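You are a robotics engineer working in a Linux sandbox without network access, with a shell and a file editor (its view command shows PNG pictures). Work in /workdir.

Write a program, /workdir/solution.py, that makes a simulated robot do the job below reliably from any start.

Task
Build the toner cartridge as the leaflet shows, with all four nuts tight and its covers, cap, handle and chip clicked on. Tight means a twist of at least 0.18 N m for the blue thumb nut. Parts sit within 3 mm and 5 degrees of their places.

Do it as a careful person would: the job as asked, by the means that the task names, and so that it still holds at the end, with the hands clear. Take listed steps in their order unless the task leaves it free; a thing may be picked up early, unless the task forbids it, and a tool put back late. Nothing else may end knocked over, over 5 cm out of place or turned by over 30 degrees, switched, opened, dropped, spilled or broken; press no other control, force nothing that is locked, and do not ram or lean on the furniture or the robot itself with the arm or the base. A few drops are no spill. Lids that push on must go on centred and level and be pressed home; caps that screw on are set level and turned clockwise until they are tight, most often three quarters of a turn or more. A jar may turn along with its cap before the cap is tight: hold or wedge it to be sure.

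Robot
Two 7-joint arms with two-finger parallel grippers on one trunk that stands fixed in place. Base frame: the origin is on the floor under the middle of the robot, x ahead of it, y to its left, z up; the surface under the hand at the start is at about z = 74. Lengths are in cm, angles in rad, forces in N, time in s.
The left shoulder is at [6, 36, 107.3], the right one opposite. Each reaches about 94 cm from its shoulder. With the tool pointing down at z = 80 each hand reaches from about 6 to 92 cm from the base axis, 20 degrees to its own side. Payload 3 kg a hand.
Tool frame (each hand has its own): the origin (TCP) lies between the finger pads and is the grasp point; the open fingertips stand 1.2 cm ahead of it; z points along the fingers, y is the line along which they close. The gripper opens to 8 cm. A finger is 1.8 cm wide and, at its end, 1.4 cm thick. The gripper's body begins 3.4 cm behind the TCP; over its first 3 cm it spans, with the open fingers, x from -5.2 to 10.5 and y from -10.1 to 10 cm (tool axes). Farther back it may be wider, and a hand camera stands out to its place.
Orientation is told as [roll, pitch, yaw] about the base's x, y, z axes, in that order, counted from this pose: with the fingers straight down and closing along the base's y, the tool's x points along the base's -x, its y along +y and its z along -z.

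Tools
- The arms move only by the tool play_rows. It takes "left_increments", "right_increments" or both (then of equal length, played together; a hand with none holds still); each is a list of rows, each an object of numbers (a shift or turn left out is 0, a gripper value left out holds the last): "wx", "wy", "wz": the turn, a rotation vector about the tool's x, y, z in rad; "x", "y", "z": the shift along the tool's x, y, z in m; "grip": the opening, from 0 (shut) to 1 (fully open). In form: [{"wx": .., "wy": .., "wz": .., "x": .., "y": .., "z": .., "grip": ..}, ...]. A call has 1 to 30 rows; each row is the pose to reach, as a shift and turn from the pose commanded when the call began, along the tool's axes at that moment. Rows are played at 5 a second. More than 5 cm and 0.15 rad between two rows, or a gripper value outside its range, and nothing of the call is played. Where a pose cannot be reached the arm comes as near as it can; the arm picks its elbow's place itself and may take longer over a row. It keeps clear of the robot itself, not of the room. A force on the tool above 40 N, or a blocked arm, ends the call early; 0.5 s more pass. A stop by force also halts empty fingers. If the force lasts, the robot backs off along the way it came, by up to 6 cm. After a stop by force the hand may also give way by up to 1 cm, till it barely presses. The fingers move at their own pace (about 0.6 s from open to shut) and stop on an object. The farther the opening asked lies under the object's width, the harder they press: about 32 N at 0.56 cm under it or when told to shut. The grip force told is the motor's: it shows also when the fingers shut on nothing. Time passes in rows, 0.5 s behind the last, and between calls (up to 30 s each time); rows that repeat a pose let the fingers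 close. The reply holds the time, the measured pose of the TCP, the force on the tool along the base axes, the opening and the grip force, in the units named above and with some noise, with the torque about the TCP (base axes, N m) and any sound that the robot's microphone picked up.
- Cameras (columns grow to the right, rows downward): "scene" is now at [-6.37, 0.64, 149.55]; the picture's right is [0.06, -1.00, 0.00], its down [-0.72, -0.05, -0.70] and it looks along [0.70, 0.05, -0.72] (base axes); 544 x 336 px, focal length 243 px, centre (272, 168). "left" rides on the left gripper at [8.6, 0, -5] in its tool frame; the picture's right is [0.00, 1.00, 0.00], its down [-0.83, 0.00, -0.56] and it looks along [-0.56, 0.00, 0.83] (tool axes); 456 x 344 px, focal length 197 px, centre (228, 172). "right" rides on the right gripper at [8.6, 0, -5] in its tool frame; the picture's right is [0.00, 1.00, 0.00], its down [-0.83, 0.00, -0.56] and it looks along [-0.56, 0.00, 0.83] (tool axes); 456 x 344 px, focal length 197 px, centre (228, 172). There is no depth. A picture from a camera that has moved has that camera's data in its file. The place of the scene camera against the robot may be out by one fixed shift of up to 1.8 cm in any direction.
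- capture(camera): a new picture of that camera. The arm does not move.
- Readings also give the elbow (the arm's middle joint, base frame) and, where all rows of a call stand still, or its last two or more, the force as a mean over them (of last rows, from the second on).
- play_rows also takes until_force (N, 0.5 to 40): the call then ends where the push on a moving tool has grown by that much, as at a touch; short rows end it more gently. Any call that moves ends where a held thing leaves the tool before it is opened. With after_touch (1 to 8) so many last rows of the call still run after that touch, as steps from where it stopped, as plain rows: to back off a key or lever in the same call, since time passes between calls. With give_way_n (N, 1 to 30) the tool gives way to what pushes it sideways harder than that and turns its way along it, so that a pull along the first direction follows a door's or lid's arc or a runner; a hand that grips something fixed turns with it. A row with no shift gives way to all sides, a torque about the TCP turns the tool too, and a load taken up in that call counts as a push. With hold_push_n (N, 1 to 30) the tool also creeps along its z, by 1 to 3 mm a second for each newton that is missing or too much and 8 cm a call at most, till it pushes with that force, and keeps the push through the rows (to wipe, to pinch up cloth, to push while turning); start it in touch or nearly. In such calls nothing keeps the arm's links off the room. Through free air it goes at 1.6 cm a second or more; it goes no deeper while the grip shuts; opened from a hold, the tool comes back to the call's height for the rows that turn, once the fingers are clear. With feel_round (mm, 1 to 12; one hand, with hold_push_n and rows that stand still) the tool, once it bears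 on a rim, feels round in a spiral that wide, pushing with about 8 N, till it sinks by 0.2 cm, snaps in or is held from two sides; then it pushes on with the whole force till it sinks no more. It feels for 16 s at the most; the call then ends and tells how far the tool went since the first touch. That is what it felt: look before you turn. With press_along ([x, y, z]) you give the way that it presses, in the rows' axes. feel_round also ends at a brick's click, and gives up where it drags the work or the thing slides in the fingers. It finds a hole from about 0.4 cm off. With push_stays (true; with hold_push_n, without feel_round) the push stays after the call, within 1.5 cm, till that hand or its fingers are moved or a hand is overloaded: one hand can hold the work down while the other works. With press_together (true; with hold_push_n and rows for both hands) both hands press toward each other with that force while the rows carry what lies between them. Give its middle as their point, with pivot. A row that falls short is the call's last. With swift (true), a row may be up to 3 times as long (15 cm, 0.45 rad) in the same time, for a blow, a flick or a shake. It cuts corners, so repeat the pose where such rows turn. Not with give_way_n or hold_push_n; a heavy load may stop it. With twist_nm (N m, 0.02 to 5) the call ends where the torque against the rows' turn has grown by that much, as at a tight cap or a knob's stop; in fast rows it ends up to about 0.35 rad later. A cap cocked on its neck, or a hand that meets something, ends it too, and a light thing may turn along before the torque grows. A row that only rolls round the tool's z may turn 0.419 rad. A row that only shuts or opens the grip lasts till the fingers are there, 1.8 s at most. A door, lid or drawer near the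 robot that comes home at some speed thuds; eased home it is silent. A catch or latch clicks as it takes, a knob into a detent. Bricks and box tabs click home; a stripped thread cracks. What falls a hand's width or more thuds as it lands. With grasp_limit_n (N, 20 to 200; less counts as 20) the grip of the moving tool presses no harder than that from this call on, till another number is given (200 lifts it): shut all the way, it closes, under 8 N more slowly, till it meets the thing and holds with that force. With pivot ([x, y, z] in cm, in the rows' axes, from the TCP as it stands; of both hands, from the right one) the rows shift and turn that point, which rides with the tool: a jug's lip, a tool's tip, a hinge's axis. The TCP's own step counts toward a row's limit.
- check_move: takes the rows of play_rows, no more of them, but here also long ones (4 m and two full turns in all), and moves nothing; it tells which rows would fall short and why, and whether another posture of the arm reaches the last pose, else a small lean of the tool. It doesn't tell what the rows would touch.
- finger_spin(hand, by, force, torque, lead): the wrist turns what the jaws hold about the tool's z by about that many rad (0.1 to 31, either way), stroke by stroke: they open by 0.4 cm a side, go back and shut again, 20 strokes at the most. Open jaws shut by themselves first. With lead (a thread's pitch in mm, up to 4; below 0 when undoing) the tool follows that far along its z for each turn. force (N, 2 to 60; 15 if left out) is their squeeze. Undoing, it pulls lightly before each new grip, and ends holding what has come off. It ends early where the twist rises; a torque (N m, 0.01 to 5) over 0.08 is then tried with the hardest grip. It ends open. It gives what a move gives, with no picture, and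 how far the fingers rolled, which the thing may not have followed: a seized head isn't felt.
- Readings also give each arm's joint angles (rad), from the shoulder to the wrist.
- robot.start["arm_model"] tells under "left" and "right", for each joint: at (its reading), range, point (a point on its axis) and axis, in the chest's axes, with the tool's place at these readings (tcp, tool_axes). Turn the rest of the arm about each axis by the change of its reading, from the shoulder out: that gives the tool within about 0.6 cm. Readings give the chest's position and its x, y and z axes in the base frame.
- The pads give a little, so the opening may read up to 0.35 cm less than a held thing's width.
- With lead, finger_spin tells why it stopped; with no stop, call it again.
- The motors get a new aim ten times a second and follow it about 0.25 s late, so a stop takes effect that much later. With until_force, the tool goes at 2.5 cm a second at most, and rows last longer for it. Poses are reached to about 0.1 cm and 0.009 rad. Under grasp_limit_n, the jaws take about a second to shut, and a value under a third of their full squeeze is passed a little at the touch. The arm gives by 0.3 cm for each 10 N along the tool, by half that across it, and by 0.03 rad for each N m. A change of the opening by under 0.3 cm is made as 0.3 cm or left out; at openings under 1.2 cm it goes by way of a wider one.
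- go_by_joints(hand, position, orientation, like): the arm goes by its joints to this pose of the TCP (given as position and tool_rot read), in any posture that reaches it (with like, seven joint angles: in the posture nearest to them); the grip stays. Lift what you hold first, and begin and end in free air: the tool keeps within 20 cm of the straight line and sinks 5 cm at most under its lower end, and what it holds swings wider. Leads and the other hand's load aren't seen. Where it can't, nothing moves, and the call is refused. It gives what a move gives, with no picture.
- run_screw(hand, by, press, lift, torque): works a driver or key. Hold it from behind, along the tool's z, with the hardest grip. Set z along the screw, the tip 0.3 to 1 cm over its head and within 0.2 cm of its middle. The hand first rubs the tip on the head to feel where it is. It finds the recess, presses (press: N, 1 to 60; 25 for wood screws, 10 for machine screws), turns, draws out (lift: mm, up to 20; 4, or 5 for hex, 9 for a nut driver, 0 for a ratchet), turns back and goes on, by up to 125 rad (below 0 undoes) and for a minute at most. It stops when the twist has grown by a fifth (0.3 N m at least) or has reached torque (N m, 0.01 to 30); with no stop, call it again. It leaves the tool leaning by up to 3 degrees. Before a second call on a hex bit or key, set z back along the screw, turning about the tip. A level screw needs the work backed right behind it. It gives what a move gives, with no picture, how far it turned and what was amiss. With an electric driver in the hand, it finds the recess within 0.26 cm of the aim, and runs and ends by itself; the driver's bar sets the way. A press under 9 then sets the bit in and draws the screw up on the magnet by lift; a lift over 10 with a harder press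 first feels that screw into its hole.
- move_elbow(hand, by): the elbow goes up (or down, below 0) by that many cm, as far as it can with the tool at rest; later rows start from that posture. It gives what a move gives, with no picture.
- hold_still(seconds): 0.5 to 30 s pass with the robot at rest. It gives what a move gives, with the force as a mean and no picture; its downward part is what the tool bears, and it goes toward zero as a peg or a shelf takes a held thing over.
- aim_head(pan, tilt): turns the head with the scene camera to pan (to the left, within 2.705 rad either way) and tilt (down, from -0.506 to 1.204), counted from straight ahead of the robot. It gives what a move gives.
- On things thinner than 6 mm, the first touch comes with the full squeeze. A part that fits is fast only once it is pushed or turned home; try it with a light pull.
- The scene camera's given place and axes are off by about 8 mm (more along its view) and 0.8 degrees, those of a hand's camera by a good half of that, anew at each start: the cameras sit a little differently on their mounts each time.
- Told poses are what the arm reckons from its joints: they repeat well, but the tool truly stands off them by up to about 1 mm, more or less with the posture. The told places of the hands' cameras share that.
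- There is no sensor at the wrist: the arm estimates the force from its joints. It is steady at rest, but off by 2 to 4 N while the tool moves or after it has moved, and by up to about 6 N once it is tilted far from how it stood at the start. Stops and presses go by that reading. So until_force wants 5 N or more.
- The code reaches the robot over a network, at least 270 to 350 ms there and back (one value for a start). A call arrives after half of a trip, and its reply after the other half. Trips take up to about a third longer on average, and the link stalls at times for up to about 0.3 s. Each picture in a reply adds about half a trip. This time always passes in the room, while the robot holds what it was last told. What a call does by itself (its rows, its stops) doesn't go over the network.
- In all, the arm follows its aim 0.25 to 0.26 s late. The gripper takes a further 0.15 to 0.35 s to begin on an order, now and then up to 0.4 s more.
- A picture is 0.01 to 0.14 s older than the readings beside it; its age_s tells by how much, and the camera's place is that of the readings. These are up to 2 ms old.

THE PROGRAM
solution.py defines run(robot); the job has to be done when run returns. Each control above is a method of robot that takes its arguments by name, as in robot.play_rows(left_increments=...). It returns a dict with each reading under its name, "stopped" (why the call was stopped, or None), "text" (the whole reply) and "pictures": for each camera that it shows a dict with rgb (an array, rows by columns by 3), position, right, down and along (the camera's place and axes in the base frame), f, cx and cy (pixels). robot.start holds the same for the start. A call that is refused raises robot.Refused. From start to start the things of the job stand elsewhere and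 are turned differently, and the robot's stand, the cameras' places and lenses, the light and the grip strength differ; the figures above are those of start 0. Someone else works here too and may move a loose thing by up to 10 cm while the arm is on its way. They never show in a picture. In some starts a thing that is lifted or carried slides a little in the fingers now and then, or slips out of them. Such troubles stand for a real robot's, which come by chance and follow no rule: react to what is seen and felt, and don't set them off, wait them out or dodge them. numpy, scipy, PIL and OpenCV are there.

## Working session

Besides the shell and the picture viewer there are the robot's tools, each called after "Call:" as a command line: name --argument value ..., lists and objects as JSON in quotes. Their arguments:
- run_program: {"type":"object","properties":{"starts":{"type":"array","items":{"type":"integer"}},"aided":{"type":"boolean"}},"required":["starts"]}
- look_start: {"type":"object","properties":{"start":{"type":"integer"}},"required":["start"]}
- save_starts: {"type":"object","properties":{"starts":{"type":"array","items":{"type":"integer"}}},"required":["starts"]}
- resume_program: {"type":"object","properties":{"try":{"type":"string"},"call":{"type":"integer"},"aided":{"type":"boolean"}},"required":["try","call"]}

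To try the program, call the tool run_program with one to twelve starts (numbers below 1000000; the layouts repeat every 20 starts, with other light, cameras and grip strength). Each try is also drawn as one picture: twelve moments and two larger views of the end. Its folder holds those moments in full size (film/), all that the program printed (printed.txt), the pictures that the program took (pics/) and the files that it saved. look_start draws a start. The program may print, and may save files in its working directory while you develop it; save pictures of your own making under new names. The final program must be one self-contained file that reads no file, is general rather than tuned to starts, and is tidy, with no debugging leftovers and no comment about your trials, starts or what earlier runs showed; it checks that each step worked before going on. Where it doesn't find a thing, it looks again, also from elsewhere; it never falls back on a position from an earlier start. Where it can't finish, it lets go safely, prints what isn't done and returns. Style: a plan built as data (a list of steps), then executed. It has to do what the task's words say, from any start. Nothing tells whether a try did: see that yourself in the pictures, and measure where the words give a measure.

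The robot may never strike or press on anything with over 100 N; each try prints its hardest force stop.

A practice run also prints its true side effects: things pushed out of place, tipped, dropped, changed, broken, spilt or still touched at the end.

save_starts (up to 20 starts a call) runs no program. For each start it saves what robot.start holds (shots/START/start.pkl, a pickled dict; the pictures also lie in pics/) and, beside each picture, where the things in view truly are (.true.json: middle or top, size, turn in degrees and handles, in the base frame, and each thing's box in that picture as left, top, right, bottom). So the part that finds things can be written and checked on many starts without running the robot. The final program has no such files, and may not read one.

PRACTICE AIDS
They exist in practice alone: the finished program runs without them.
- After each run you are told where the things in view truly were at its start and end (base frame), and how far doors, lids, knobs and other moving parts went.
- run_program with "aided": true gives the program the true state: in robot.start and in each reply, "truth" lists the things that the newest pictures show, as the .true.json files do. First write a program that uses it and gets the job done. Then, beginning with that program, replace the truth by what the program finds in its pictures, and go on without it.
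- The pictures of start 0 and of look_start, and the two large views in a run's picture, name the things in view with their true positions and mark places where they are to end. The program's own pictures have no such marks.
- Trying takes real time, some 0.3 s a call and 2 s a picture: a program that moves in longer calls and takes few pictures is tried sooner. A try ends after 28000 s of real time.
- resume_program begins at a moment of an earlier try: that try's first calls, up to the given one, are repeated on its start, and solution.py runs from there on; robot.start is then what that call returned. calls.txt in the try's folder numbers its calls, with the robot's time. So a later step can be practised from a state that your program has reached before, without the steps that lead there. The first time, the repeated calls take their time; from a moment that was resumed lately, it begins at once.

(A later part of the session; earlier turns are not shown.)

Call:
run_program --starts '[2000,2003,2004,2006,2009,2013,2015,2019,2014,2017,2011,2016]'

```text
start 2000: the program ran to its end; ended at 1309 s after 586 calls; force stops 0; side effects: none; picture: runs/037_start2000/film.png
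truly, at the start (base frame, cm): cartridge housing middle [71.5, 7.8, 76.9], turned -88.0 degrees; toner auger middle [64.0, 51.3, 76.6], turned 4.0 degrees; supply roller middle [64.4, 46.1, 76.6], turned 4.0 degrees; developer roller middle [64.7, 40.9, 76.6], turned 4.0 degrees; imaging drum middle [65.1, 35.5, 76.6], turned 4.0 degrees; charge roller middle [65.5, 30.3, 76.6], turned 4.0 degrees; metering bar middle [64.0, -29.9, 75.8], turned 4.0 degrees; bearing bar middle [56.4, -36.1, 75.9], turned -86.0 degrees; bearing bar middle [72.4, -34.9, 75.9], turned -86.0 degrees; hopper lid middle [62.9, -14.7, 76.3], turned 4.0 degrees; drum guard middle [63.5, -22.6, 76.5], turned 4.0 degrees; blue thumb nut middle [57.2, 17.9, 75.3], turned -91.0 degrees; blue thumb nut middle [58.7, 6.3, 75.3], turned 8.0 degrees; blue thumb nut middle [57.1, 11.9, 75.3], turned -91.0 degrees; blue thumb nut middle [51.8, 0.2, 75.3], turned 23.0 degrees; filler cap middle [52.0, 5.7, 75.3], turned -149.0 degrees
truly, at the end (base frame, cm): cartridge housing middle [71.6, 7.8, 76.9], turned -88.0 degrees; developer roller middle [73.8, 7.9, 76.4], turned 92.0 degrees; imaging drum middle [76.1, 8.0, 76.2], turned 92.0 degrees; metering bar middle [71.2, 7.8, 77.9], turned -89.0 degrees; bearing bar middle [73.1, -5.4, 78.2], turned -88.0 degrees; bearing bar middle [72.3, 21.1, 78.2], turned -88.0 degrees; hopper lid middle [67.0, 7.6, 78.1], turned -88.0 degrees; drum guard middle [77.6, 8.0, 78.6], turned -88.0 degrees; blue thumb nut middle [69.6, 21.0, 79.3], turned -145.0 degrees; blue thumb nut middle [70.4, 1.5, 78.9], turned -105.0 degrees; blue thumb nut middle [70.0, 13.9, 78.9], turned -132.0 degrees; blue thumb nut middle [70.5, -5.6, 79.3], turned -28.0 degrees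; filler cap middle [67.4, -1.1, 78.9], turned -162.0 degrees; carrying handle middle [67.1, 7.6, 79.5], turned 92.0 degrees; counter chip middle [63.3, 17.0, 76.3], turned -89.0 degrees; roller board middle [64.7, 40.9, 75.4], turned -86.0 degrees
Done: find the parts.
Done: set the housing within reach.
Done: lay in the auger.
Done: lay in the supply roller.
Done: lay in the developer roller.
Done: lay in the charge roller.
Done: lay in the drum.
Done: put on the left bearing bar.
Done: put on the right bearing bar.
  the lid slipped out of the fingers
Done: click on the hopper lid.
Done: put on the metering bar.
Done: put on nut 1.
Done: put on nut 2.
Done: put on nut 3.
Done: put on nut 4.
Done: tighten nut 1.
Done: tighten nut 2.
Done: tighten nut 3.
Done: tighten nut 4.
Done: click on the drum guard.
Done: click on the chip.
Done: click on the handle.
Done: click on the cap.

start 2003: the program ran to its end; ended at 1313 s after 578 calls; force stops 0; side effects: none; picture: runs/037_start2003/film.png
truly, at the start (base frame, cm): cartridge housing middle [70.2, 4.8, 76.9], turned -90.0 degrees; toner auger middle [64.9, 50.1, 76.6], turned 0.0 degrees; supply roller middle [64.9, 44.9, 76.6], turned 0.0 degrees; developer roller middle [64.9, 39.7, 76.6], turned 0.0 degrees; imaging drum middle [64.9, 34.3, 76.6], turned 0.0 degrees; charge roller middle [64.9, 29.1, 76.6], turned 0.0 degrees; metering bar middle [67.0, -30.6, 75.8], turned 0.0 degrees; bearing bar middle [59.0, -36.2, 75.9], turned -90.0 degrees; bearing bar middle [75.0, -36.2, 75.9], turned -90.0 degrees; hopper lid middle [67.0, -15.3, 76.3], turned 0.0 degrees; drum guard middle [67.0, -23.2, 76.5], turned 0.0 degrees; blue thumb nut middle [57.4, 17.7, 75.3], turned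 -90.0 degrees; blue thumb nut middle [57.4, 5.7, 75.3], turned -90.0 degrees; blue thumb nut middle [57.4, 11.7, 75.3], turned -90.0 degrees; blue thumb nut middle [53.0, 12.2, 75.3], turned 139.0 degrees; filler cap middle [52.6, -3.8, 75.3], turned -146.0 degrees
truly, at the end (base frame, cm): cartridge housing middle [70.0, 5.2, 76.9], turned -91.0 degrees; developer roller middle [72.3, 5.2, 76.4], turned 89.0 degrees; imaging drum middle [74.6, 5.1, 76.2], turned 89.0 degrees; metering bar middle [69.7, 5.2, 77.9], turned -91.0 degrees; bearing bar middle [70.9, -8.1, 78.2], turned -91.0 degrees; bearing bar middle [71.4, 18.5, 78.2], turned -91.0 degrees; hopper lid middle [65.4, 5.2, 78.0], turned -91.0 degrees; drum guard middle [76.0, 5.0, 78.6], turned -91.0 degrees; blue thumb nut middle [68.8, 11.4, 78.9], turned -123.0 degrees; blue thumb nut middle [68.6, -1.0, 78.9], turned -163.0 degrees; blue thumb nut middle [68.2, -8.1, 79.3], turned -116.0 degrees; blue thumb nut middle [68.8, 18.5, 79.3], turned 99.0 degrees; filler cap middle [65.4, -3.6, 78.8], turned -149.0 degrees; carrying handle middle [65.6, 5.2, 79.4], turned -91.0 degrees; counter chip middle [62.3, 14.8, 76.3], turned 88.0 degrees; roller board middle [64.9, 39.7, 75.4], turned -90.0 degrees
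Done: find the parts.
Done: set the housing within reach.
Done: lay in the auger.
Done: lay in the supply roller.
Done: lay in the developer roller.
Done: lay in the charge roller.
Done: lay in the drum.
Done: put on the left bearing bar.
Done: put on the right bearing bar.
  the lid slipped out of the fingers
Done: click on the hopper lid.
Done: put on the metering bar.
Done: put on nut 1.
Done: put on nut 2.
Done: put on nut 3.
Done: put on nut 4.
Done: tighten nut 1.
Done: tighten nut 2.
Done: tighten nut 3.
Done: tighten nut 4.
Done: click on the drum guard.
Done: click on the chip.
Done: click on the handle.
Done: click on the cap.

start 2004: the program ran to its end; ended at 1516 s after 592 calls; force stops 0; side effects: none; picture: runs/037_start2004/film.png
truly, at the start (base frame, cm): cartridge housing middle [71.0, 5.9, 76.9], turned -93.0 degrees; toner auger middle [66.6, 46.4, 76.6], turned 1.0 degrees; supply roller middle [66.7, 41.2, 76.6], turned 1.0 degrees; developer roller middle [66.8, 36.0, 76.6], turned 1.0 degrees; imaging drum middle [66.9, 30.6, 76.6], turned 1.0 degrees; charge roller middle [67.0, 25.4, 76.6], turned 1.0 degrees; metering bar middle [64.6, -35.1, 75.8], turned -2.0 degrees; bearing bar middle [56.4, -40.4, 75.9], turned -92.0 degrees; bearing bar middle [72.4, -40.9, 75.9], turned -92.0 degrees; hopper lid middle [65.0, -19.8, 76.3], turned -2.0 degrees; drum guard middle [64.8, -27.7, 76.5], turned -2.0 degrees; blue thumb nut middle [48.3, -9.9, 75.1], turned -21.0 degrees; blue thumb nut middle [54.4, -2.8, 75.3], turned -12.0 degrees; blue thumb nut middle [57.4, 6.7, 75.3], turned -90.0 degrees; blue thumb nut middle [55.9, -8.2, 75.3], turned -139.0 degrees; filler cap middle [50.1, -4.9, 75.3], turned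 -95.0 degrees
truly, at the end (base frame, cm): cartridge housing middle [70.7, 5.9, 76.9], turned -91.0 degrees; developer roller middle [73.0, 5.9, 76.4], turned 89.0 degrees; imaging drum middle [75.4, 5.9, 76.2], turned 89.0 degrees; metering bar middle [70.4, 5.9, 77.9], turned -91.0 degrees; bearing bar middle [71.6, -7.4, 78.2], turned -91.0 degrees; bearing bar middle [72.0, 19.2, 78.2], turned -91.0 degrees; hopper lid middle [66.1, 6.0, 78.0], turned -91.0 degrees; drum guard middle [76.7, 5.8, 78.6], turned -91.0 degrees; blue thumb nut middle [69.4, 19.2, 79.3], turned 126.0 degrees; blue thumb nut middle [69.5, 12.1, 78.9], turned -36.0 degrees; blue thumb nut middle [69.3, -0.3, 78.9], turned 154.0 degrees; blue thumb nut middle [68.9, -7.4, 79.3], turned -152.0 degrees; filler cap middle [66.1, -2.8, 78.8], turned -77.0 degrees; carrying handle middle [66.3, 6.0, 79.4], turned -91.0 degrees; counter chip middle [62.9, 15.5, 76.3], turned -91.0 degrees; roller board middle [66.8, 36.0, 75.4], turned -89.0 degrees
Done: find the parts.
Done: set the housing within reach.
Done: lay in the auger.
Done: lay in the supply roller.
Done: lay in the developer roller.
Done: lay in the charge roller.
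Done: lay in the drum.
Done: put on the left bearing bar.
Done: put on the right bearing bar.
Done: click on the hopper lid.
Done: put on the metering bar.
Done: put on nut 1.
Done: put on nut 2.
Done: put on nut 3.
Done: put on nut 4.
Done: tighten nut 1.
Done: tighten nut 2.
Done: tighten nut 3.
Done: tighten nut 4.
Done: click on the drum guard.
  the chip slipped out of the fingers
Done: click on the chip.
Done: click on the handle.
Done: click on the cap.

start 2006: the program ran to its end; ended at 1448 s after 594 calls; force stops 0; side effects: none; picture: runs/037_start2006/film.png
truly, at the start (base frame, cm): cartridge housing middle [73.6, 3.8, 76.9], turned -85.0 degrees; toner auger middle [64.9, 45.1, 76.6], turned 0.0 degrees; supply roller middle [64.9, 39.9, 76.6], turned 0.0 degrees; developer roller middle [64.9, 34.7, 76.6], turned 0.0 degrees; imaging drum middle [64.9, 29.3, 76.6], turned 0.0 degrees; charge roller middle [64.9, 24.1, 76.6], turned 0.0 degrees; metering bar middle [64.9, -32.5, 75.8], turned 0.0 degrees; bearing bar middle [56.9, -38.1, 75.9], turned -90.0 degrees; bearing bar middle [72.9, -38.1, 75.9], turned -90.0 degrees; hopper lid middle [64.9, -17.2, 76.3], turned 0.0 degrees; drum guard middle [64.9, -25.1, 76.5], turned 0.0 degrees; blue thumb nut middle [55.5, 11.6, 75.3], turned -162.0 degrees; blue thumb nut middle [60.8, 1.0, 75.0], turned -96.0 degrees; blue thumb nut middle [57.4, 6.7, 75.3], turned -90.0 degrees; blue thumb nut middle [53.8, -11.0, 75.0], turned 64.0 degrees; filler cap middle [50.1, -4.4, 75.3], turned -179.0 degrees
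truly, at the end (base frame, cm): cartridge housing middle [71.3, 3.5, 76.9], turned -86.0 degrees; supply roller middle [71.7, 3.6, 76.0], turned -86.0 degrees; developer roller middle [73.6, 3.7, 76.4], turned -86.0 degrees; imaging drum middle [76.0, 3.9, 76.2], turned 94.0 degrees; charge roller middle [77.9, 4.0, 76.8], turned 94.0 degrees; metering bar middle [70.9, 3.6, 77.9], turned -86.0 degrees; bearing bar middle [73.3, -9.6, 78.2], turned -86.0 degrees; bearing bar middle [71.5, 16.9, 78.2], turned -86.0 degrees; hopper lid middle [66.8, 3.2, 78.0], turned -86.0 degrees; drum guard middle [77.3, 4.0, 78.6], turned -86.0 degrees; blue thumb nut middle [69.6, 9.6, 78.9], turned 151.0 degrees; blue thumb nut middle [70.4, -2.7, 78.9], turned 50.0 degrees; blue thumb nut middle [68.9, 16.7, 79.3], turned 97.0 degrees; carrying handle middle [66.9, 3.2, 79.4], turned -86.0 degrees; counter chip middle [62.7, 12.5, 76.3], turned -86.0 degrees; roller board middle [64.9, 34.7, 75.4], turned -90.0 degrees
Done: find the parts.
Done: set the housing within reach.
Done: lay in the auger.
Done: lay in the supply roller.
Done: lay in the developer roller.
Done: lay in the charge roller.
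Done: lay in the drum.
Done: put on the left bearing bar.
Done: put on the right bearing bar.
Done: click on the hopper lid.
Done: put on the metering bar.
Done: put on nut 1.
Done: put on nut 2.
Done: put on nut 3.
Done: put on nut 4.
Done: tighten nut 1.
Done: tighten nut 2.
Done: tighten nut 3.
Done: tighten nut 4.
Done: click on the drum guard.
Done: click on the chip.
Done: click on the handle.
Done: click on the cap.

start 2009: the program ran to its end; ended at 1357 s after 634 calls; force stops 0; side effects: none; picture: runs/037_start2009/film.png
truly, at the start (base frame, cm): cartridge housing middle [75.8, 3.7, 76.9], turned -89.0 degrees; toner auger middle [69.2, 46.5, 76.6], turned -1.0 degrees; supply roller middle [69.1, 41.3, 76.6], turned -1.0 degrees; developer roller middle [69.0, 36.1, 76.6], turned -1.0 degrees; imaging drum middle [68.9, 30.7, 76.6], turned -1.0 degrees; charge roller middle [68.9, 25.5, 76.6], turned -1.0 degrees; metering bar middle [71.3, -34.6, 75.8], turned -1.0 degrees; bearing bar middle [63.2, -40.1, 75.9], turned -91.0 degrees; bearing bar middle [79.2, -40.4, 75.9], turned -91.0 degrees; hopper lid middle [71.6, -19.4, 76.3], turned -1.0 degrees; drum guard middle [71.5, -27.3, 76.5], turned -1.0 degrees; blue thumb nut middle [62.4, 12.7, 75.3], turned -90.0 degrees; blue thumb nut middle [62.4, 0.7, 75.3], turned -90.0 degrees; blue thumb nut middle [62.4, 6.7, 75.3], turned -90.0 degrees; blue thumb nut middle [62.4, -5.3, 75.3], turned -90.0 degrees; filler cap middle [56.4, -9.4, 75.3], turned -115.0 degrees
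truly, at the end (base frame, cm): cartridge housing middle [75.0, 3.7, 76.9], turned -91.0 degrees; developer roller middle [77.2, 3.8, 76.4], turned 89.0 degrees; imaging drum middle [79.6, 3.7, 76.2], turned 89.0 degrees; metering bar middle [74.6, 3.7, 77.9], turned -91.0 degrees; bearing bar middle [75.9, -9.6, 78.2], turned -91.0 degrees; bearing bar middle [76.3, 17.0, 78.2], turned -91.0 degrees; hopper lid middle [70.4, 3.8, 78.0], turned -91.0 degrees; drum guard middle [81.0, 3.6, 78.6], turned -91.0 degrees; blue thumb nut middle [73.7, 9.9, 78.9], turned -135.0 degrees; blue thumb nut middle [73.2, -9.6, 79.3], turned -137.0 degrees; blue thumb nut middle [73.6, 17.0, 79.3], turned -131.0 degrees; blue thumb nut middle [73.5, -2.5, 78.9], turned 138.0 degrees; filler cap middle [70.4, -5.0, 78.8], turned -117.0 degrees; carrying handle middle [70.5, 3.8, 79.4], turned -90.0 degrees; counter chip middle [67.1, 13.3, 76.4], turned -90.0 degrees; roller board middle [69.0, 36.1, 75.4], turned -91.0 degrees
Done: find the parts.
Done: set the housing within reach.
Done: lay in the auger.
Done: lay in the supply roller.
Done: lay in the developer roller.
Done: lay in the charge roller.
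Done: lay in the drum.
Done: put on the left bearing bar.
Done: put on the right bearing bar.
Done: click on the hopper lid.
Done: put on the metering bar.
Done: put on nut 1.
Done: put on nut 2.
Done: put on nut 3.
Done: put on nut 4.
Done: tighten nut 1.
Done: tighten nut 2.
Done: tighten nut 3.
Done: tighten nut 4.
Done: click on the drum guard.
Done: click on the chip.
  the fingers did not close on the handle
Done: click on the handle.
Done: click on the cap.

start 2013: the program did not end by itself; ended at 32 s after 12 calls; force stops 0; side effects: none; picture: runs/037_start2013/film.png
truly, at the start (base frame, cm): cartridge housing middle [73.2, 4.3, 76.9], turned -97.0 degrees; toner auger middle [64.2, 46.3, 76.6], turned 4.0 degrees; supply roller middle [64.6, 41.1, 76.6], turned 4.0 degrees; developer roller middle [65.0, 36.0, 76.6], turned 4.0 degrees; imaging drum middle [65.4, 30.6, 76.6], turned 4.0 degrees; charge roller middle [65.8, 25.4, 76.6], turned 4.0 degrees; metering bar middle [64.9, -32.5, 75.8], turned 0.0 degrees; bearing bar middle [56.9, -38.1, 75.9], turned -90.0 degrees; bearing bar middle [72.9, -38.1, 75.9], turned -90.0 degrees; hopper lid middle [64.9, -17.2, 76.3], turned 0.0 degrees; drum guard middle [62.8, -24.5, 76.5], turned 179.0 degrees; blue thumb nut middle [55.7, 17.6, 75.3], turned -38.0 degrees; blue thumb nut middle [52.7, -3.2, 75.3], turned -152.0 degrees; blue thumb nut middle [57.4, 6.7, 75.3], turned -90.0 degrees; blue thumb nut middle [57.4, -5.3, 75.3], turned -90.0 degrees; filler cap middle [52.3, -9.8, 75.3], turned 166.0 degrees
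truly, at the end (base frame, cm): cartridge housing middle [73.2, 4.3, 76.9], turned -97.0 degrees; toner auger middle [64.2, 46.3, 76.6], turned 4.0 degrees; supply roller middle [64.6, 41.1, 76.6], turned 4.0 degrees; developer roller middle [65.0, 36.0, 76.6], turned 4.0 degrees; imaging drum middle [65.4, 30.6, 76.6], turned 4.0 degrees; charge roller middle [65.8, 25.4, 76.6], turned 4.0 degrees; metering bar middle [64.9, -32.5, 75.8], turned 0.0 degrees; bearing bar middle [56.9, -38.1, 75.9], turned -90.0 degrees; bearing bar middle [72.9, -38.1, 75.9], turned -90.0 degrees; hopper lid middle [64.9, -17.2, 76.3], turned 0.0 degrees; drum guard middle [62.8, -24.5, 76.5], turned 179.0 degrees; blue thumb nut middle [55.7, 17.6, 75.3], turned -38.0 degrees; blue thumb nut middle [52.7, -3.2, 75.3], turned -152.0 degrees; blue thumb nut middle [57.4, 6.7, 75.3], turned -90.0 degrees; blue thumb nut middle [57.4, -5.3, 75.3], turned -90.0 degrees; filler cap middle [52.3, -9.8, 75.3], turned 166.0 degrees

start 2015: the program ran to its end; ended at 1384 s after 557 calls; force stops 0; side effects: none; picture: runs/037_start2015/film.png
truly, at the start (base frame, cm): cartridge housing middle [71.9, 5.5, 76.9], turned -88.0 degrees; toner auger middle [65.7, 45.8, 76.6], turned 1.0 degrees; supply roller middle [65.8, 40.6, 76.6], turned 1.0 degrees; developer roller middle [65.9, 35.4, 76.6], turned 1.0 degrees; imaging drum middle [66.1, 30.0, 76.6], turned 1.0 degrees; charge roller middle [66.2, 24.8, 76.6], turned 1.0 degrees; metering bar middle [64.8, -35.4, 75.8], turned 5.0 degrees; bearing bar middle [57.2, -41.7, 75.9], turned -85.0 degrees; bearing bar middle [73.2, -40.3, 75.9], turned -85.0 degrees; hopper lid middle [63.5, -20.2, 76.3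], turned 5.0 degrees; drum guard middle [64.2, -28.1, 76.5], turned 5.0 degrees; blue thumb nut middle [53.3, 17.3, 75.3], turned 167.0 degrees; blue thumb nut middle [51.6, -9.9, 75.3], turned 92.0 degrees; blue thumb nut middle [55.4, 12.7, 75.3], turned 63.0 degrees; blue thumb nut middle [56.3, -7.3, 75.3], turned -174.0 degrees; filler cap middle [49.1, -4.8, 75.3], turned 80.0 degrees
truly, at the end (base frame, cm): cartridge housing middle [72.3, 5.5, 76.9], turned -88.0 degrees; developer roller middle [74.6, 5.6, 76.4], turned 92.0 degrees; imaging drum middle [77.0, 5.8, 76.2], turned 92.0 degrees; metering bar middle [71.9, 5.5, 77.9], turned -88.0 degrees; bearing bar middle [73.9, -7.7, 78.2], turned -88.0 degrees; bearing bar middle [72.9, 18.9, 78.2], turned -88.0 degrees; hopper lid middle [67.7, 5.4, 78.0], turned -88.0 degrees; drum guard middle [78.3, 5.8, 78.6], turned -88.0 degrees; blue thumb nut middle [70.3, 18.8, 79.3], turned 130.0 degrees; blue thumb nut middle [71.3, -7.8, 79.3], turned 61.0 degrees; blue thumb nut middle [70.7, 11.7, 78.9], turned 3.0 degrees; blue thumb nut middle [71.2, -0.7, 78.9], turned 78.0 degrees; filler cap middle [68.2, -3.4, 78.8], turned 90.0 degrees; carrying handle middle [67.9, 5.4, 79.4], turned -88.0 degrees; counter chip middle [64.0, 14.7, 76.3], turned -88.0 degrees; roller board middle [65.9, 35.4, 75.4], turned -89.0 degrees
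Done: find the parts.
Done: set the housing within reach.
Done: lay in the auger.
Done: lay in the supply roller.
Done: lay in the developer roller.
Done: lay in the charge roller.
Done: lay in the drum.
Done: put on the left bearing bar.
Done: put on the right bearing bar.
Done: click on the hopper lid.
Done: put on the metering bar.
Done: put on nut 1.
Done: put on nut 2.
Done: put on nut 3.
Done: put on nut 4.
Done: tighten nut 1.
Done: tighten nut 2.
Done: tighten nut 3.
Done: tighten nut 4.
Done: click on the drum guard.
Done: click on the chip.
Done: click on the handle.
Done: click on the cap.

start 2019: the program ran to its end; ended at 1297 s after 594 calls; force stops 0; side effects: none; picture: runs/037_start2019/film.png
truly, at the start (base frame, cm): cartridge housing middle [71.8, 0.6, 76.9], turned -92.0 degrees; toner auger middle [66.6, 46.4, 76.6], turned -1.0 degrees; supply roller middle [66.5, 41.2, 76.6], turned -1.0 degrees; developer roller middle [66.5, 36.0, 76.6], turned -1.0 degrees; imaging drum middle [66.4, 30.6, 76.6], turned -1.0 degrees; charge roller middle [66.3, 25.4, 76.6], turned -1.0 degrees; metering bar middle [66.0, -34.9, 75.8], turned -3.0 degrees; bearing bar middle [57.6, -40.0, 75.9], turned -93.0 degrees; bearing bar middle [73.6, -40.9, 75.9], turned -93.0 degrees; hopper lid middle [66.8, -19.6, 76.3], turned -3.0 degrees; drum guard middle [66.4, -27.5, 76.5], turned -3.0 degrees; blue thumb nut middle [57.4, 12.7, 75.3], turned -90.0 degrees; blue thumb nut middle [56.3, -4.0, 75.3], turned -171.0 degrees; blue thumb nut middle [57.4, 6.7, 75.3], turned -90.0 degrees; blue thumb nut middle [53.1, -9.9, 75.3], turned 77.0 degrees; filler cap middle [48.2, -8.9, 75.1], turned 144.0 degrees
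truly, at the end (base frame, cm): cartridge housing middle [72.2, 0.4, 76.9], turned -94.0 degrees; developer roller middle [74.4, 0.2, 76.4], turned 86.0 degrees; imaging drum middle [76.8, 0.1, 76.2], turned 86.0 degrees; metering bar middle [71.8, 0.4, 77.9], turned -94.0 degrees; bearing bar middle [72.2, -12.9, 78.2], turned -94.0 degrees; bearing bar middle [74.3, 13.6, 78.2], turned -94.0 degrees; hopper lid middle [67.6, 0.7, 78.0], turned -94.0 degrees; drum guard middle [78.2, -0.1, 78.6], turned -94.0 degrees; blue thumb nut middle [71.6, 13.8, 79.3], turned -126.0 degrees; blue thumb nut middle [70.4, -5.7, 78.9], turned 69.0 degrees; blue thumb nut middle [71.3, 6.7, 78.9], turned -133.0 degrees; blue thumb nut middle [69.6, -12.8, 79.3], turned 35.0 degrees; filler cap middle [67.1, -8.1, 78.8], turned 153.0 degrees; carrying handle middle [67.7, 0.7, 79.4], turned -94.0 degrees; counter chip middle [64.9, 10.4, 76.3], turned -95.0 degrees; roller board middle [66.5, 36.0, 75.4], turned -91.0 degrees
Done: find the parts.
Done: set the housing within reach.
Done: lay in the auger.
Done: lay in the supply roller.
Done: lay in the developer roller.
Done: lay in the charge roller.
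Done: lay in the drum.
Done: put on the left bearing bar.
  the bar slipped out of the fingers
Done: put on the right bearing bar.
Done: click on the hopper lid.
Done: put on the metering bar.
Done: put on nut 1.
Done: put on nut 2.
Done: put on nut 3.
Done: put on nut 4.
Done: tighten nut 1.
Done: tighten nut 2.
Done: tighten nut 3.
Done: tighten nut 4.
Done: click on the drum guard.
Done: click on the chip.
Done: click on the handle.
Done: click on the cap.

start 2014: the program ran to its end; ended at 1290 s after 578 calls; force stops 0; side effects: none; picture: runs/037_start2014/film.png
truly, at the start (base frame, cm): cartridge housing middle [77.3, -1.8, 76.9], turned -91.0 degrees; toner auger middle [70.6, 41.0, 76.6], turned -1.0 degrees; supply roller middle [70.5, 35.8, 76.6], turned -1.0 degrees; developer roller middle [70.4, 30.6, 76.6], turned -1.0 degrees; imaging drum middle [70.3, 25.2, 76.6], turned -1.0 degrees; charge roller middle [70.3, 20.0, 76.6], turned -1.0 degrees; metering bar middle [68.9, -38.7, 75.8], turned -4.0 degrees; bearing bar middle [60.5, -43.7, 75.9], turned -94.0 degrees; bearing bar middle [76.4, -44.9, 75.9], turned -94.0 degrees; hopper lid middle [70.0, -23.5, 76.3], turned -4.0 degrees; drum guard middle [69.4, -31.4, 76.5], turned -4.0 degrees; blue thumb nut middle [60.5, 13.5, 75.0], turned -157.0 degrees; blue thumb nut middle [55.5, 10.0, 75.3], turned 120.0 degrees; blue thumb nut middle [61.4, 7.0, 75.3], turned -64.0 degrees; blue thumb nut middle [62.4, -10.3, 75.3], turned -90.0 degrees; filler cap middle [59.6, 1.0, 75.3], turned -143.0 degrees
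truly, at the end (base frame, cm): cartridge housing middle [75.1, -2.2, 76.9], turned -91.0 degrees; developer roller middle [77.3, -2.2, 76.4], turned 89.0 degrees; imaging drum middle [79.7, -2.2, 76.2], turned 89.0 degrees; metering bar middle [74.7, -2.2, 77.9], turned -91.0 degrees; bearing bar middle [75.9, -15.4, 78.2], turned -91.0 degrees; bearing bar middle [76.5, 11.2, 78.2], turned -91.0 degrees; hopper lid middle [70.5, -2.1, 78.0], turned -91.0 degrees; drum guard middle [81.1, -2.3, 78.6], turned -91.0 degrees; blue thumb nut middle [73.8, 11.2, 79.3], turned -112.0 degrees; blue thumb nut middle [73.9, 4.1, 78.9], turned 82.0 degrees; blue thumb nut middle [73.2, -15.4, 79.3], turned -102.0 degrees; blue thumb nut middle [73.6, -8.3, 78.9], turned 138.0 degrees; filler cap middle [70.4, -10.9, 78.8], turned -136.0 degrees; carrying handle middle [70.6, -2.1, 79.4], turned -91.0 degrees; counter chip middle [67.4, 7.5, 76.3], turned -92.0 degrees; cover board middle [69.3, -33.5, 74.7], turned -94.0 degrees
Done: find the parts.
Done: set the housing within reach.
Done: lay in the auger.
Done: lay in the supply roller.
Done: lay in the developer roller.
Done: lay in the charge roller.
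Done: lay in the drum.
Done: put on the left bearing bar.
Done: put on the right bearing bar.
Done: click on the hopper lid.
Done: put on the metering bar.
Done: put on nut 1.
Done: put on nut 2.
Done: put on nut 3.
Done: put on nut 4.
Done: tighten nut 1.
Done: tighten nut 2.
Done: tighten nut 3.
Done: tighten nut 4.
Done: click on the drum guard.
Done: click on the chip.
Done: click on the handle.
Done: click on the cap.

start 2017: the program ran to its end; ended at 1255 s after 557 calls; force stops 0; side effects: none; picture: runs/037_start2017/film.png
truly, at the start (base frame, cm): cartridge housing middle [71.7, 1.8, 76.9], turned -89.0 degrees; toner auger middle [64.8, 45.8, 76.6], turned -2.0 degrees; supply roller middle [64.6, 40.6, 76.6], turned -2.0 degrees; developer roller middle [64.4, 35.4, 76.6], turned -2.0 degrees; imaging drum middle [64.2, 30.0, 76.6], turned -2.0 degrees; charge roller middle [64.0, 24.8, 76.6], turned -2.0 degrees; metering bar middle [64.6, -34.3, 75.8], turned 0.0 degrees; bearing bar middle [56.5, -39.9, 75.9], turned -90.0 degrees; bearing bar middle [72.5, -40.0, 75.9], turned -90.0 degrees; hopper lid middle [64.7, -19.1, 76.3], turned 0.0 degrees; drum guard middle [64.6, -27.0, 76.5], turned 0.0 degrees; blue thumb nut middle [52.9, 18.6, 75.0], turned 112.0 degrees; blue thumb nut middle [48.0, 13.4, 74.8], turned -163.0 degrees; blue thumb nut middle [57.4, 6.7, 75.3], turned -90.0 degrees; blue thumb nut middle [57.4, -5.3, 75.3], turned -90.0 degrees; filler cap middle [50.8, -1.1, 75.3], turned -118.0 degrees
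truly, at the end (base frame, cm): cartridge housing middle [71.4, 1.4, 76.9], turned -89.0 degrees; developer roller middle [73.6, 1.5, 76.4], turned 91.0 degrees; imaging drum middle [76.0, 1.5, 76.2], turned 91.0 degrees; metering bar middle [71.1, 1.4, 77.9], turned -90.0 degrees; bearing bar middle [72.7, -11.9, 78.2], turned -89.0 degrees; bearing bar middle [72.3, 14.7, 78.2], turned -89.0 degrees; hopper lid middle [66.8, 1.3, 78.0], turned -89.0 degrees; drum guard middle [77.4, 1.5, 78.6], turned -89.0 degrees; blue thumb nut middle [69.9, 7.6, 78.9], turned -15.0 degrees; blue thumb nut middle [69.6, 14.6, 79.3], turned -170.0 degrees; blue thumb nut middle [70.0, -11.9, 79.3], turned -121.0 degrees; blue thumb nut middle [70.1, -4.8, 78.9], turned 147.0 degrees; filler cap middle [67.1, -7.5, 78.8], turned -125.0 degrees; carrying handle middle [66.9, 1.3, 79.4], turned -89.0 degrees; counter chip middle [63.3, 10.7, 76.3], turned -89.0 degrees; roller board middle [64.4, 35.4, 75.4], turned -92.0 degrees
Done: find the parts.
Done: set the housing within reach.
Done: lay in the auger.
Done: lay in the supply roller.
Done: lay in the developer roller.
Done: lay in the charge roller.
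Done: lay in the drum.
Done: put on the left bearing bar.
Done: put on the right bearing bar.
Done: click on the hopper lid.
Done: put on the metering bar.
Done: put on nut 1.
Done: put on nut 2.
Done: put on nut 3.
Done: put on nut 4.
Done: tighten nut 1.
Done: tighten nut 2.
Done: tighten nut 3.
Done: tighten nut 4.
Done: click on the drum guard.
Done: click on the chip.
Done: click on the handle.
Done: click on the cap.

start 2011: the program ran to its end; ended at 1551 s after 587 calls; force stops 1, the hardest at 40 N; side effects: none; picture: runs/037_start2011/film.png
truly, at the start (base frame, cm): cartridge housing middle [74.7, 13.6, 76.9], turned -88.0 degrees; toner auger middle [63.5, 55.7, 76.6], turned 2.0 degrees; supply roller middle [63.7, 50.5, 76.6], turned 2.0 degrees; developer roller middle [63.9, 45.3, 76.6], turned 2.0 degrees; imaging drum middle [64.1, 39.9, 76.6], turned 2.0 degrees; charge roller middle [64.3, 34.7, 76.6], turned 2.0 degrees; metering bar middle [64.9, -22.5, 75.8], turned 0.0 degrees; bearing bar middle [56.9, -28.1, 75.9], turned -90.0 degrees; bearing bar middle [72.9, -28.1, 75.9], turned -90.0 degrees; hopper lid middle [64.9, -7.3, 76.3], turned 0.0 degrees; drum guard middle [64.9, -15.2, 76.5], turned 0.0 degrees; blue thumb nut middle [56.2, 25.1, 75.3], turned 30.0 degrees; blue thumb nut middle [57.4, 10.7, 75.3], turned -90.0 degrees; blue thumb nut middle [57.4, 16.7, 75.3], turned -90.0 degrees; blue thumb nut middle [57.4, 4.7, 75.3], turned -90.0 degrees; filler cap middle [56.5, -1.0, 75.1], turned 84.0 degrees
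truly, at the end (base frame, cm): cartridge housing middle [70.9, 13.5, 76.9], turned -91.0 degrees; developer roller middle [73.2, 13.5, 76.4], turned 89.0 degrees; imaging drum middle [75.5, 13.5, 76.2], turned 89.0 degrees; metering bar middle [70.5, 13.6, 77.9], turned -91.0 degrees; bearing bar middle [71.8, 0.2, 78.2], turned -91.0 degrees; bearing bar middle [72.1, 26.8, 78.2], turned -91.0 degrees; hopper lid middle [66.3, 13.6, 78.0], turned -91.0 degrees; drum guard middle [76.9, 13.4, 78.6], turned -91.0 degrees; blue thumb nut middle [69.5, 26.8, 79.3], turned -1.0 degrees; blue thumb nut middle [69.1, 0.2, 79.3], turned -130.0 degrees; blue thumb nut middle [69.6, 19.7, 78.9], turned -128.0 degrees; blue thumb nut middle [69.4, 7.3, 78.9], turned 157.0 degrees; filler cap middle [66.3, 4.8, 78.8], turned 160.0 degrees; carrying handle middle [66.4, 13.6, 79.4], turned -91.0 degrees; counter chip middle [63.1, 23.1, 76.4], turned 90.0 degrees; roller board middle [63.9, 45.4, 75.4], turned -88.0 degrees
Done: find the parts.
Done: set the housing within reach.
Done: lay in the auger.
Done: lay in the supply roller.
Done: lay in the developer roller.
Done: lay in the charge roller.
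Done: lay in the drum.
Done: put on the left bearing bar.
Done: put on the right bearing bar.
Done: click on the hopper lid.
Done: put on the metering bar.
Done: put on nut 1.
  the nut slipped out of the fingers
Done: put on nut 2.
Done: put on nut 3.
Done: put on nut 4.
Done: tighten nut 1.
Done: tighten nut 2.
Done: tighten nut 3.
Done: tighten nut 4.
Done: click on the drum guard.
Done: click on the chip.
Done: click on the handle.
Done: click on the cap.

start 2016: the program ran to its end; ended at 1309 s after 584 calls; force stops 0; side effects: none; picture: runs/037_start2016/film.png
truly, at the start (base frame, cm): cartridge housing middle [74.5, -1.5, 76.9], turned -88.0 degrees; toner auger middle [64.7, 41.0, 76.6], turned -1.0 degrees; supply roller middle [64.6, 35.8, 76.6], turned -1.0 degrees; developer roller middle [64.6, 30.6, 76.6], turned -1.0 degrees; imaging drum middle [64.5, 25.2, 76.6], turned -1.0 degrees; charge roller middle [64.4, 20.0, 76.6], turned -1.0 degrees; metering bar middle [62.9, -38.5, 75.8], turned -2.0 degrees; bearing bar middle [54.8, -43.9, 75.9], turned -92.0 degrees; bearing bar middle [70.8, -44.3, 75.9], turned -92.0 degrees; hopper lid middle [63.3, -23.3, 76.3], turned -2.0 degrees; drum guard middle [63.1, -31.2, 76.5], turned -2.0 degrees; blue thumb nut middle [56.7, 8.7, 75.3], turned -89.0 degrees; blue thumb nut middle [46.3, 4.9, 75.3], turned 99.0 degrees; blue thumb nut middle [55.3, 1.3, 75.3], turned 57.0 degrees; blue thumb nut middle [47.8, -11.0, 75.0], turned -164.0 degrees; filler cap middle [53.4, -14.3, 75.3], turned 106.0 degrees
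truly, at the end (base frame, cm): cartridge housing middle [71.6, -1.6, 76.9], turned -88.0 degrees; supply roller middle [72.0, -1.6, 76.0], turned -87.0 degrees; developer roller middle [73.9, -1.5, 76.4], turned 92.0 degrees; imaging drum middle [76.2, -1.4, 76.2], turned 92.0 degrees; charge roller middle [78.2, -1.3, 76.8], turned 92.0 degrees; metering bar middle [71.2, -1.7, 77.9], turned -88.0 degrees; bearing bar middle [73.3, -14.9, 78.2], turned -87.0 degrees; bearing bar middle [72.1, 11.7, 78.2], turned -88.0 degrees; hopper lid middle [67.0, -1.8, 78.0], turned -88.0 degrees; drum guard middle [77.6, -1.4, 78.6], turned -87.0 degrees; blue thumb nut middle [70.6, -15.0, 79.3], turned -153.0 degrees; blue thumb nut middle [70.0, 4.5, 78.9], turned 121.0 degrees; blue thumb nut middle [70.5, -7.9, 78.9], turned -6.0 degrees; blue thumb nut middle [69.5, 11.6, 79.3], turned 146.0 degrees; filler cap middle [67.5, -10.6, 78.8], turned 105.0 degrees; carrying handle middle [67.2, -1.8, 79.4], turned -88.0 degrees
Done: find the parts.
Done: set the housing within reach.
Done: lay in the auger.
Done: lay in the supply roller.
Done: lay in the developer roller.
Done: lay in the charge roller.
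Done: lay in the drum.
Done: put on the left bearing bar.
Done: put on the right bearing bar.
Done: click on the hopper lid.
  the metering slipped out of the fingers
Done: put on the metering bar.
Done: put on nut 1.
Done: put on nut 2.
Done: put on nut 3.
Done: put on nut 4.
Done: tighten nut 1.
Done: tighten nut 2.
Done: tighten nut 3.
Done: tighten nut 4.
Done: click on the drum guard.
Done: click on the chip.
Done: click on the handle.
Done: click on the cap.
```

```bash
cd /workdir && ls -la runs/037_start2013 runs/037_start2013/pics && cat runs/037_start2013/calls.txt && echo ---- && cat runs/037_start2013/printed.txt; ls -la --time-style=full-iso runs | tail -15
```

```text
runs/037_start2013:
total 1392
drwxr-xr-x   4 agent agent    4096 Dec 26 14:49 .
drwxr-xr-x 126 agent agent    4096 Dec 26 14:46 ..
-rw-r--r--   1 agent agent     215 Jan  1  1970 calls.txt
drwxr-xr-x   2 agent agent    4096 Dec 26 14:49 film
-rw-r--r--   1 agent agent 1287470 Jan  1  1970 film.png
drwxr-xr-x   2 agent agent    4096 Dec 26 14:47 pics
-rw-r--r--   1 agent agent       0 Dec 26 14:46 printed.txt
-rw-r--r--   1 agent agent  114671 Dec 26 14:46 solution.py

runs/037_start2013/pics:
total 2236
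drwxr-xr-x 2 agent agent   4096 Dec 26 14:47 .
drwxr-xr-x 4 agent agent   4096 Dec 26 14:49 ..
-rw-r--r-- 1 agent agent    193 Jan  1  1970 000_left.json
-rw-r--r-- 1 agent agent 247139 Jan  1  1970 000_left.png
-rw-r--r-- 1 agent agent    193 Jan  1  1970 000_right.json
-rw-r--r-- 1 agent agent 225560 Jan  1  1970 000_right.png
-rw-r--r-- 1 agent agent    194 Jan  1  1970 000_scene.json
-rw-r--r-- 1 agent agent 294530 Jan  1  1970 000_scene.png
-rw-r--r-- 1 agent agent    193 Jan  1  1970 002_right.json
-rw-r--r-- 1 agent agent 225377 Jan  1  1970 002_right.png
-rw-r--r-- 1 agent agent    194 Jan  1  1970 004_left.json
-rw-r--r-- 1 agent agent 240672 Jan  1  1970 004_left.png
-rw-r--r-- 1 agent agent    195 Jan  1  1970 007_left.json
-rw-r--r-- 1 agent agent 257970 Jan  1  1970 007_left.png
-rw-r--r-- 1 agent agent    197 Jan  1  1970 009_right.json
-rw-r--r-- 1 agent agent 240748 Jan  1  1970 009_right.png
-rw-r--r-- 1 agent agent    199 Jan  1  1970 012_right.json
-rw-r--r-- 1 agent agent 240939 Jan  1  1970 012_right.png
-rw-r--r-- 1 agent agent    196 Jan  1  1970 015_left.json
-rw-r--r-- 1 agent agent 257939 Jan  1  1970 015_left.png
1 1.9 s play_rows
2 2.3 s capture
3 4.5 s play_rows
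4 4.8 s capture
5 17.1 s play_rows
6 17.4 s capture
7 20.9 s play_rows
8 21.2 s capture
9 26.0 s play_rows
10 26.4 s capture
11 31.2 s play_rows
12 31.6 s capture
----
drwxr-xr-x   4 agent agent 4096 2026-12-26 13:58:58.903448045 +0000 035_start1016
drwxr-xr-x   4 agent agent 4096 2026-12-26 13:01:46.315322587 +0000 035_start1017
drwxr-xr-x   4 agent agent 4096 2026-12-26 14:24:30.331504017 +0000 036_start1017
drwxr-xr-x   4 agent agent 4096 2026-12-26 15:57:48.591708629 +0000 037_start2000
drwxr-xr-x   4 agent agent 4096 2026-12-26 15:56:51.479706542 +0000 037_start2003
drwxr-xr-x   4 agent agent 4096 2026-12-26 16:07:59.359730952 +0000 037_start2004
drwxr-xr-x   4 agent agent 4096 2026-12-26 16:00:53.411715384 +0000 037_start2006
drwxr-xr-x   4 agent agent 4096 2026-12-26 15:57:41.751708379 +0000 037_start2009
drwxr-xr-x   4 agent agent 4096 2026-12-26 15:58:08.483709356 +0000 037_start2011
drwxr-xr-x   4 agent agent 4096 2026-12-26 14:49:10.783558127 +0000 037_start2013
drwxr-xr-x   4 agent agent 4096 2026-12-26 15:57:40.111708319 +0000 037_start2014
drwxr-xr-x   4 agent agent 4096 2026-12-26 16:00:20.735714190 +0000 037_start2015
drwxr-xr-x   4 agent agent 4096 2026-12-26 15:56:20.743705419 +0000 037_start2016
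drwxr-xr-x   4 agent agent 4096 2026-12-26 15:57:26.479707821 +0000 037_start2017
drwxr-xr-x   4 agent agent 4096 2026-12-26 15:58:05.895709262 +0000 037_start2019
```

```bash
cd /workdir && cat v/last.py && python3 v/last.py 037 0 6 && cp v/e.png v/e1.png && python3 v/last.py 037 6 12 && cp v/e.png v/e2.png
```

```text
import sys,glob,os,cv2,numpy as np
ims=[]
for d in sorted(glob.glob(f'/workdir/runs/{sys.argv[1]}*')):
    f=sorted((x for x in glob.glob(d+'/pics/*.png')),key=lambda x:int(os.path.basename(x).split('_')[0]))
    row=[cv2.resize(cv2.imread(x)[::-1,::-1],None,fx=1.3,fy=1.3,interpolation=cv2.INTER_CUBIC) for x in f[-2:]]
    im=np.ascontiguousarray(np.hstack(row)[20:400]);cv2.putText(im,d[-4:],(5,25),0,.9,(0,255,255),2);ims.append(im)
a,b=int(sys.argv[2]),int(sys.argv[3])
cv2.imwrite('/workdir/v/e.png',np.vstack(ims[a:b]))
```

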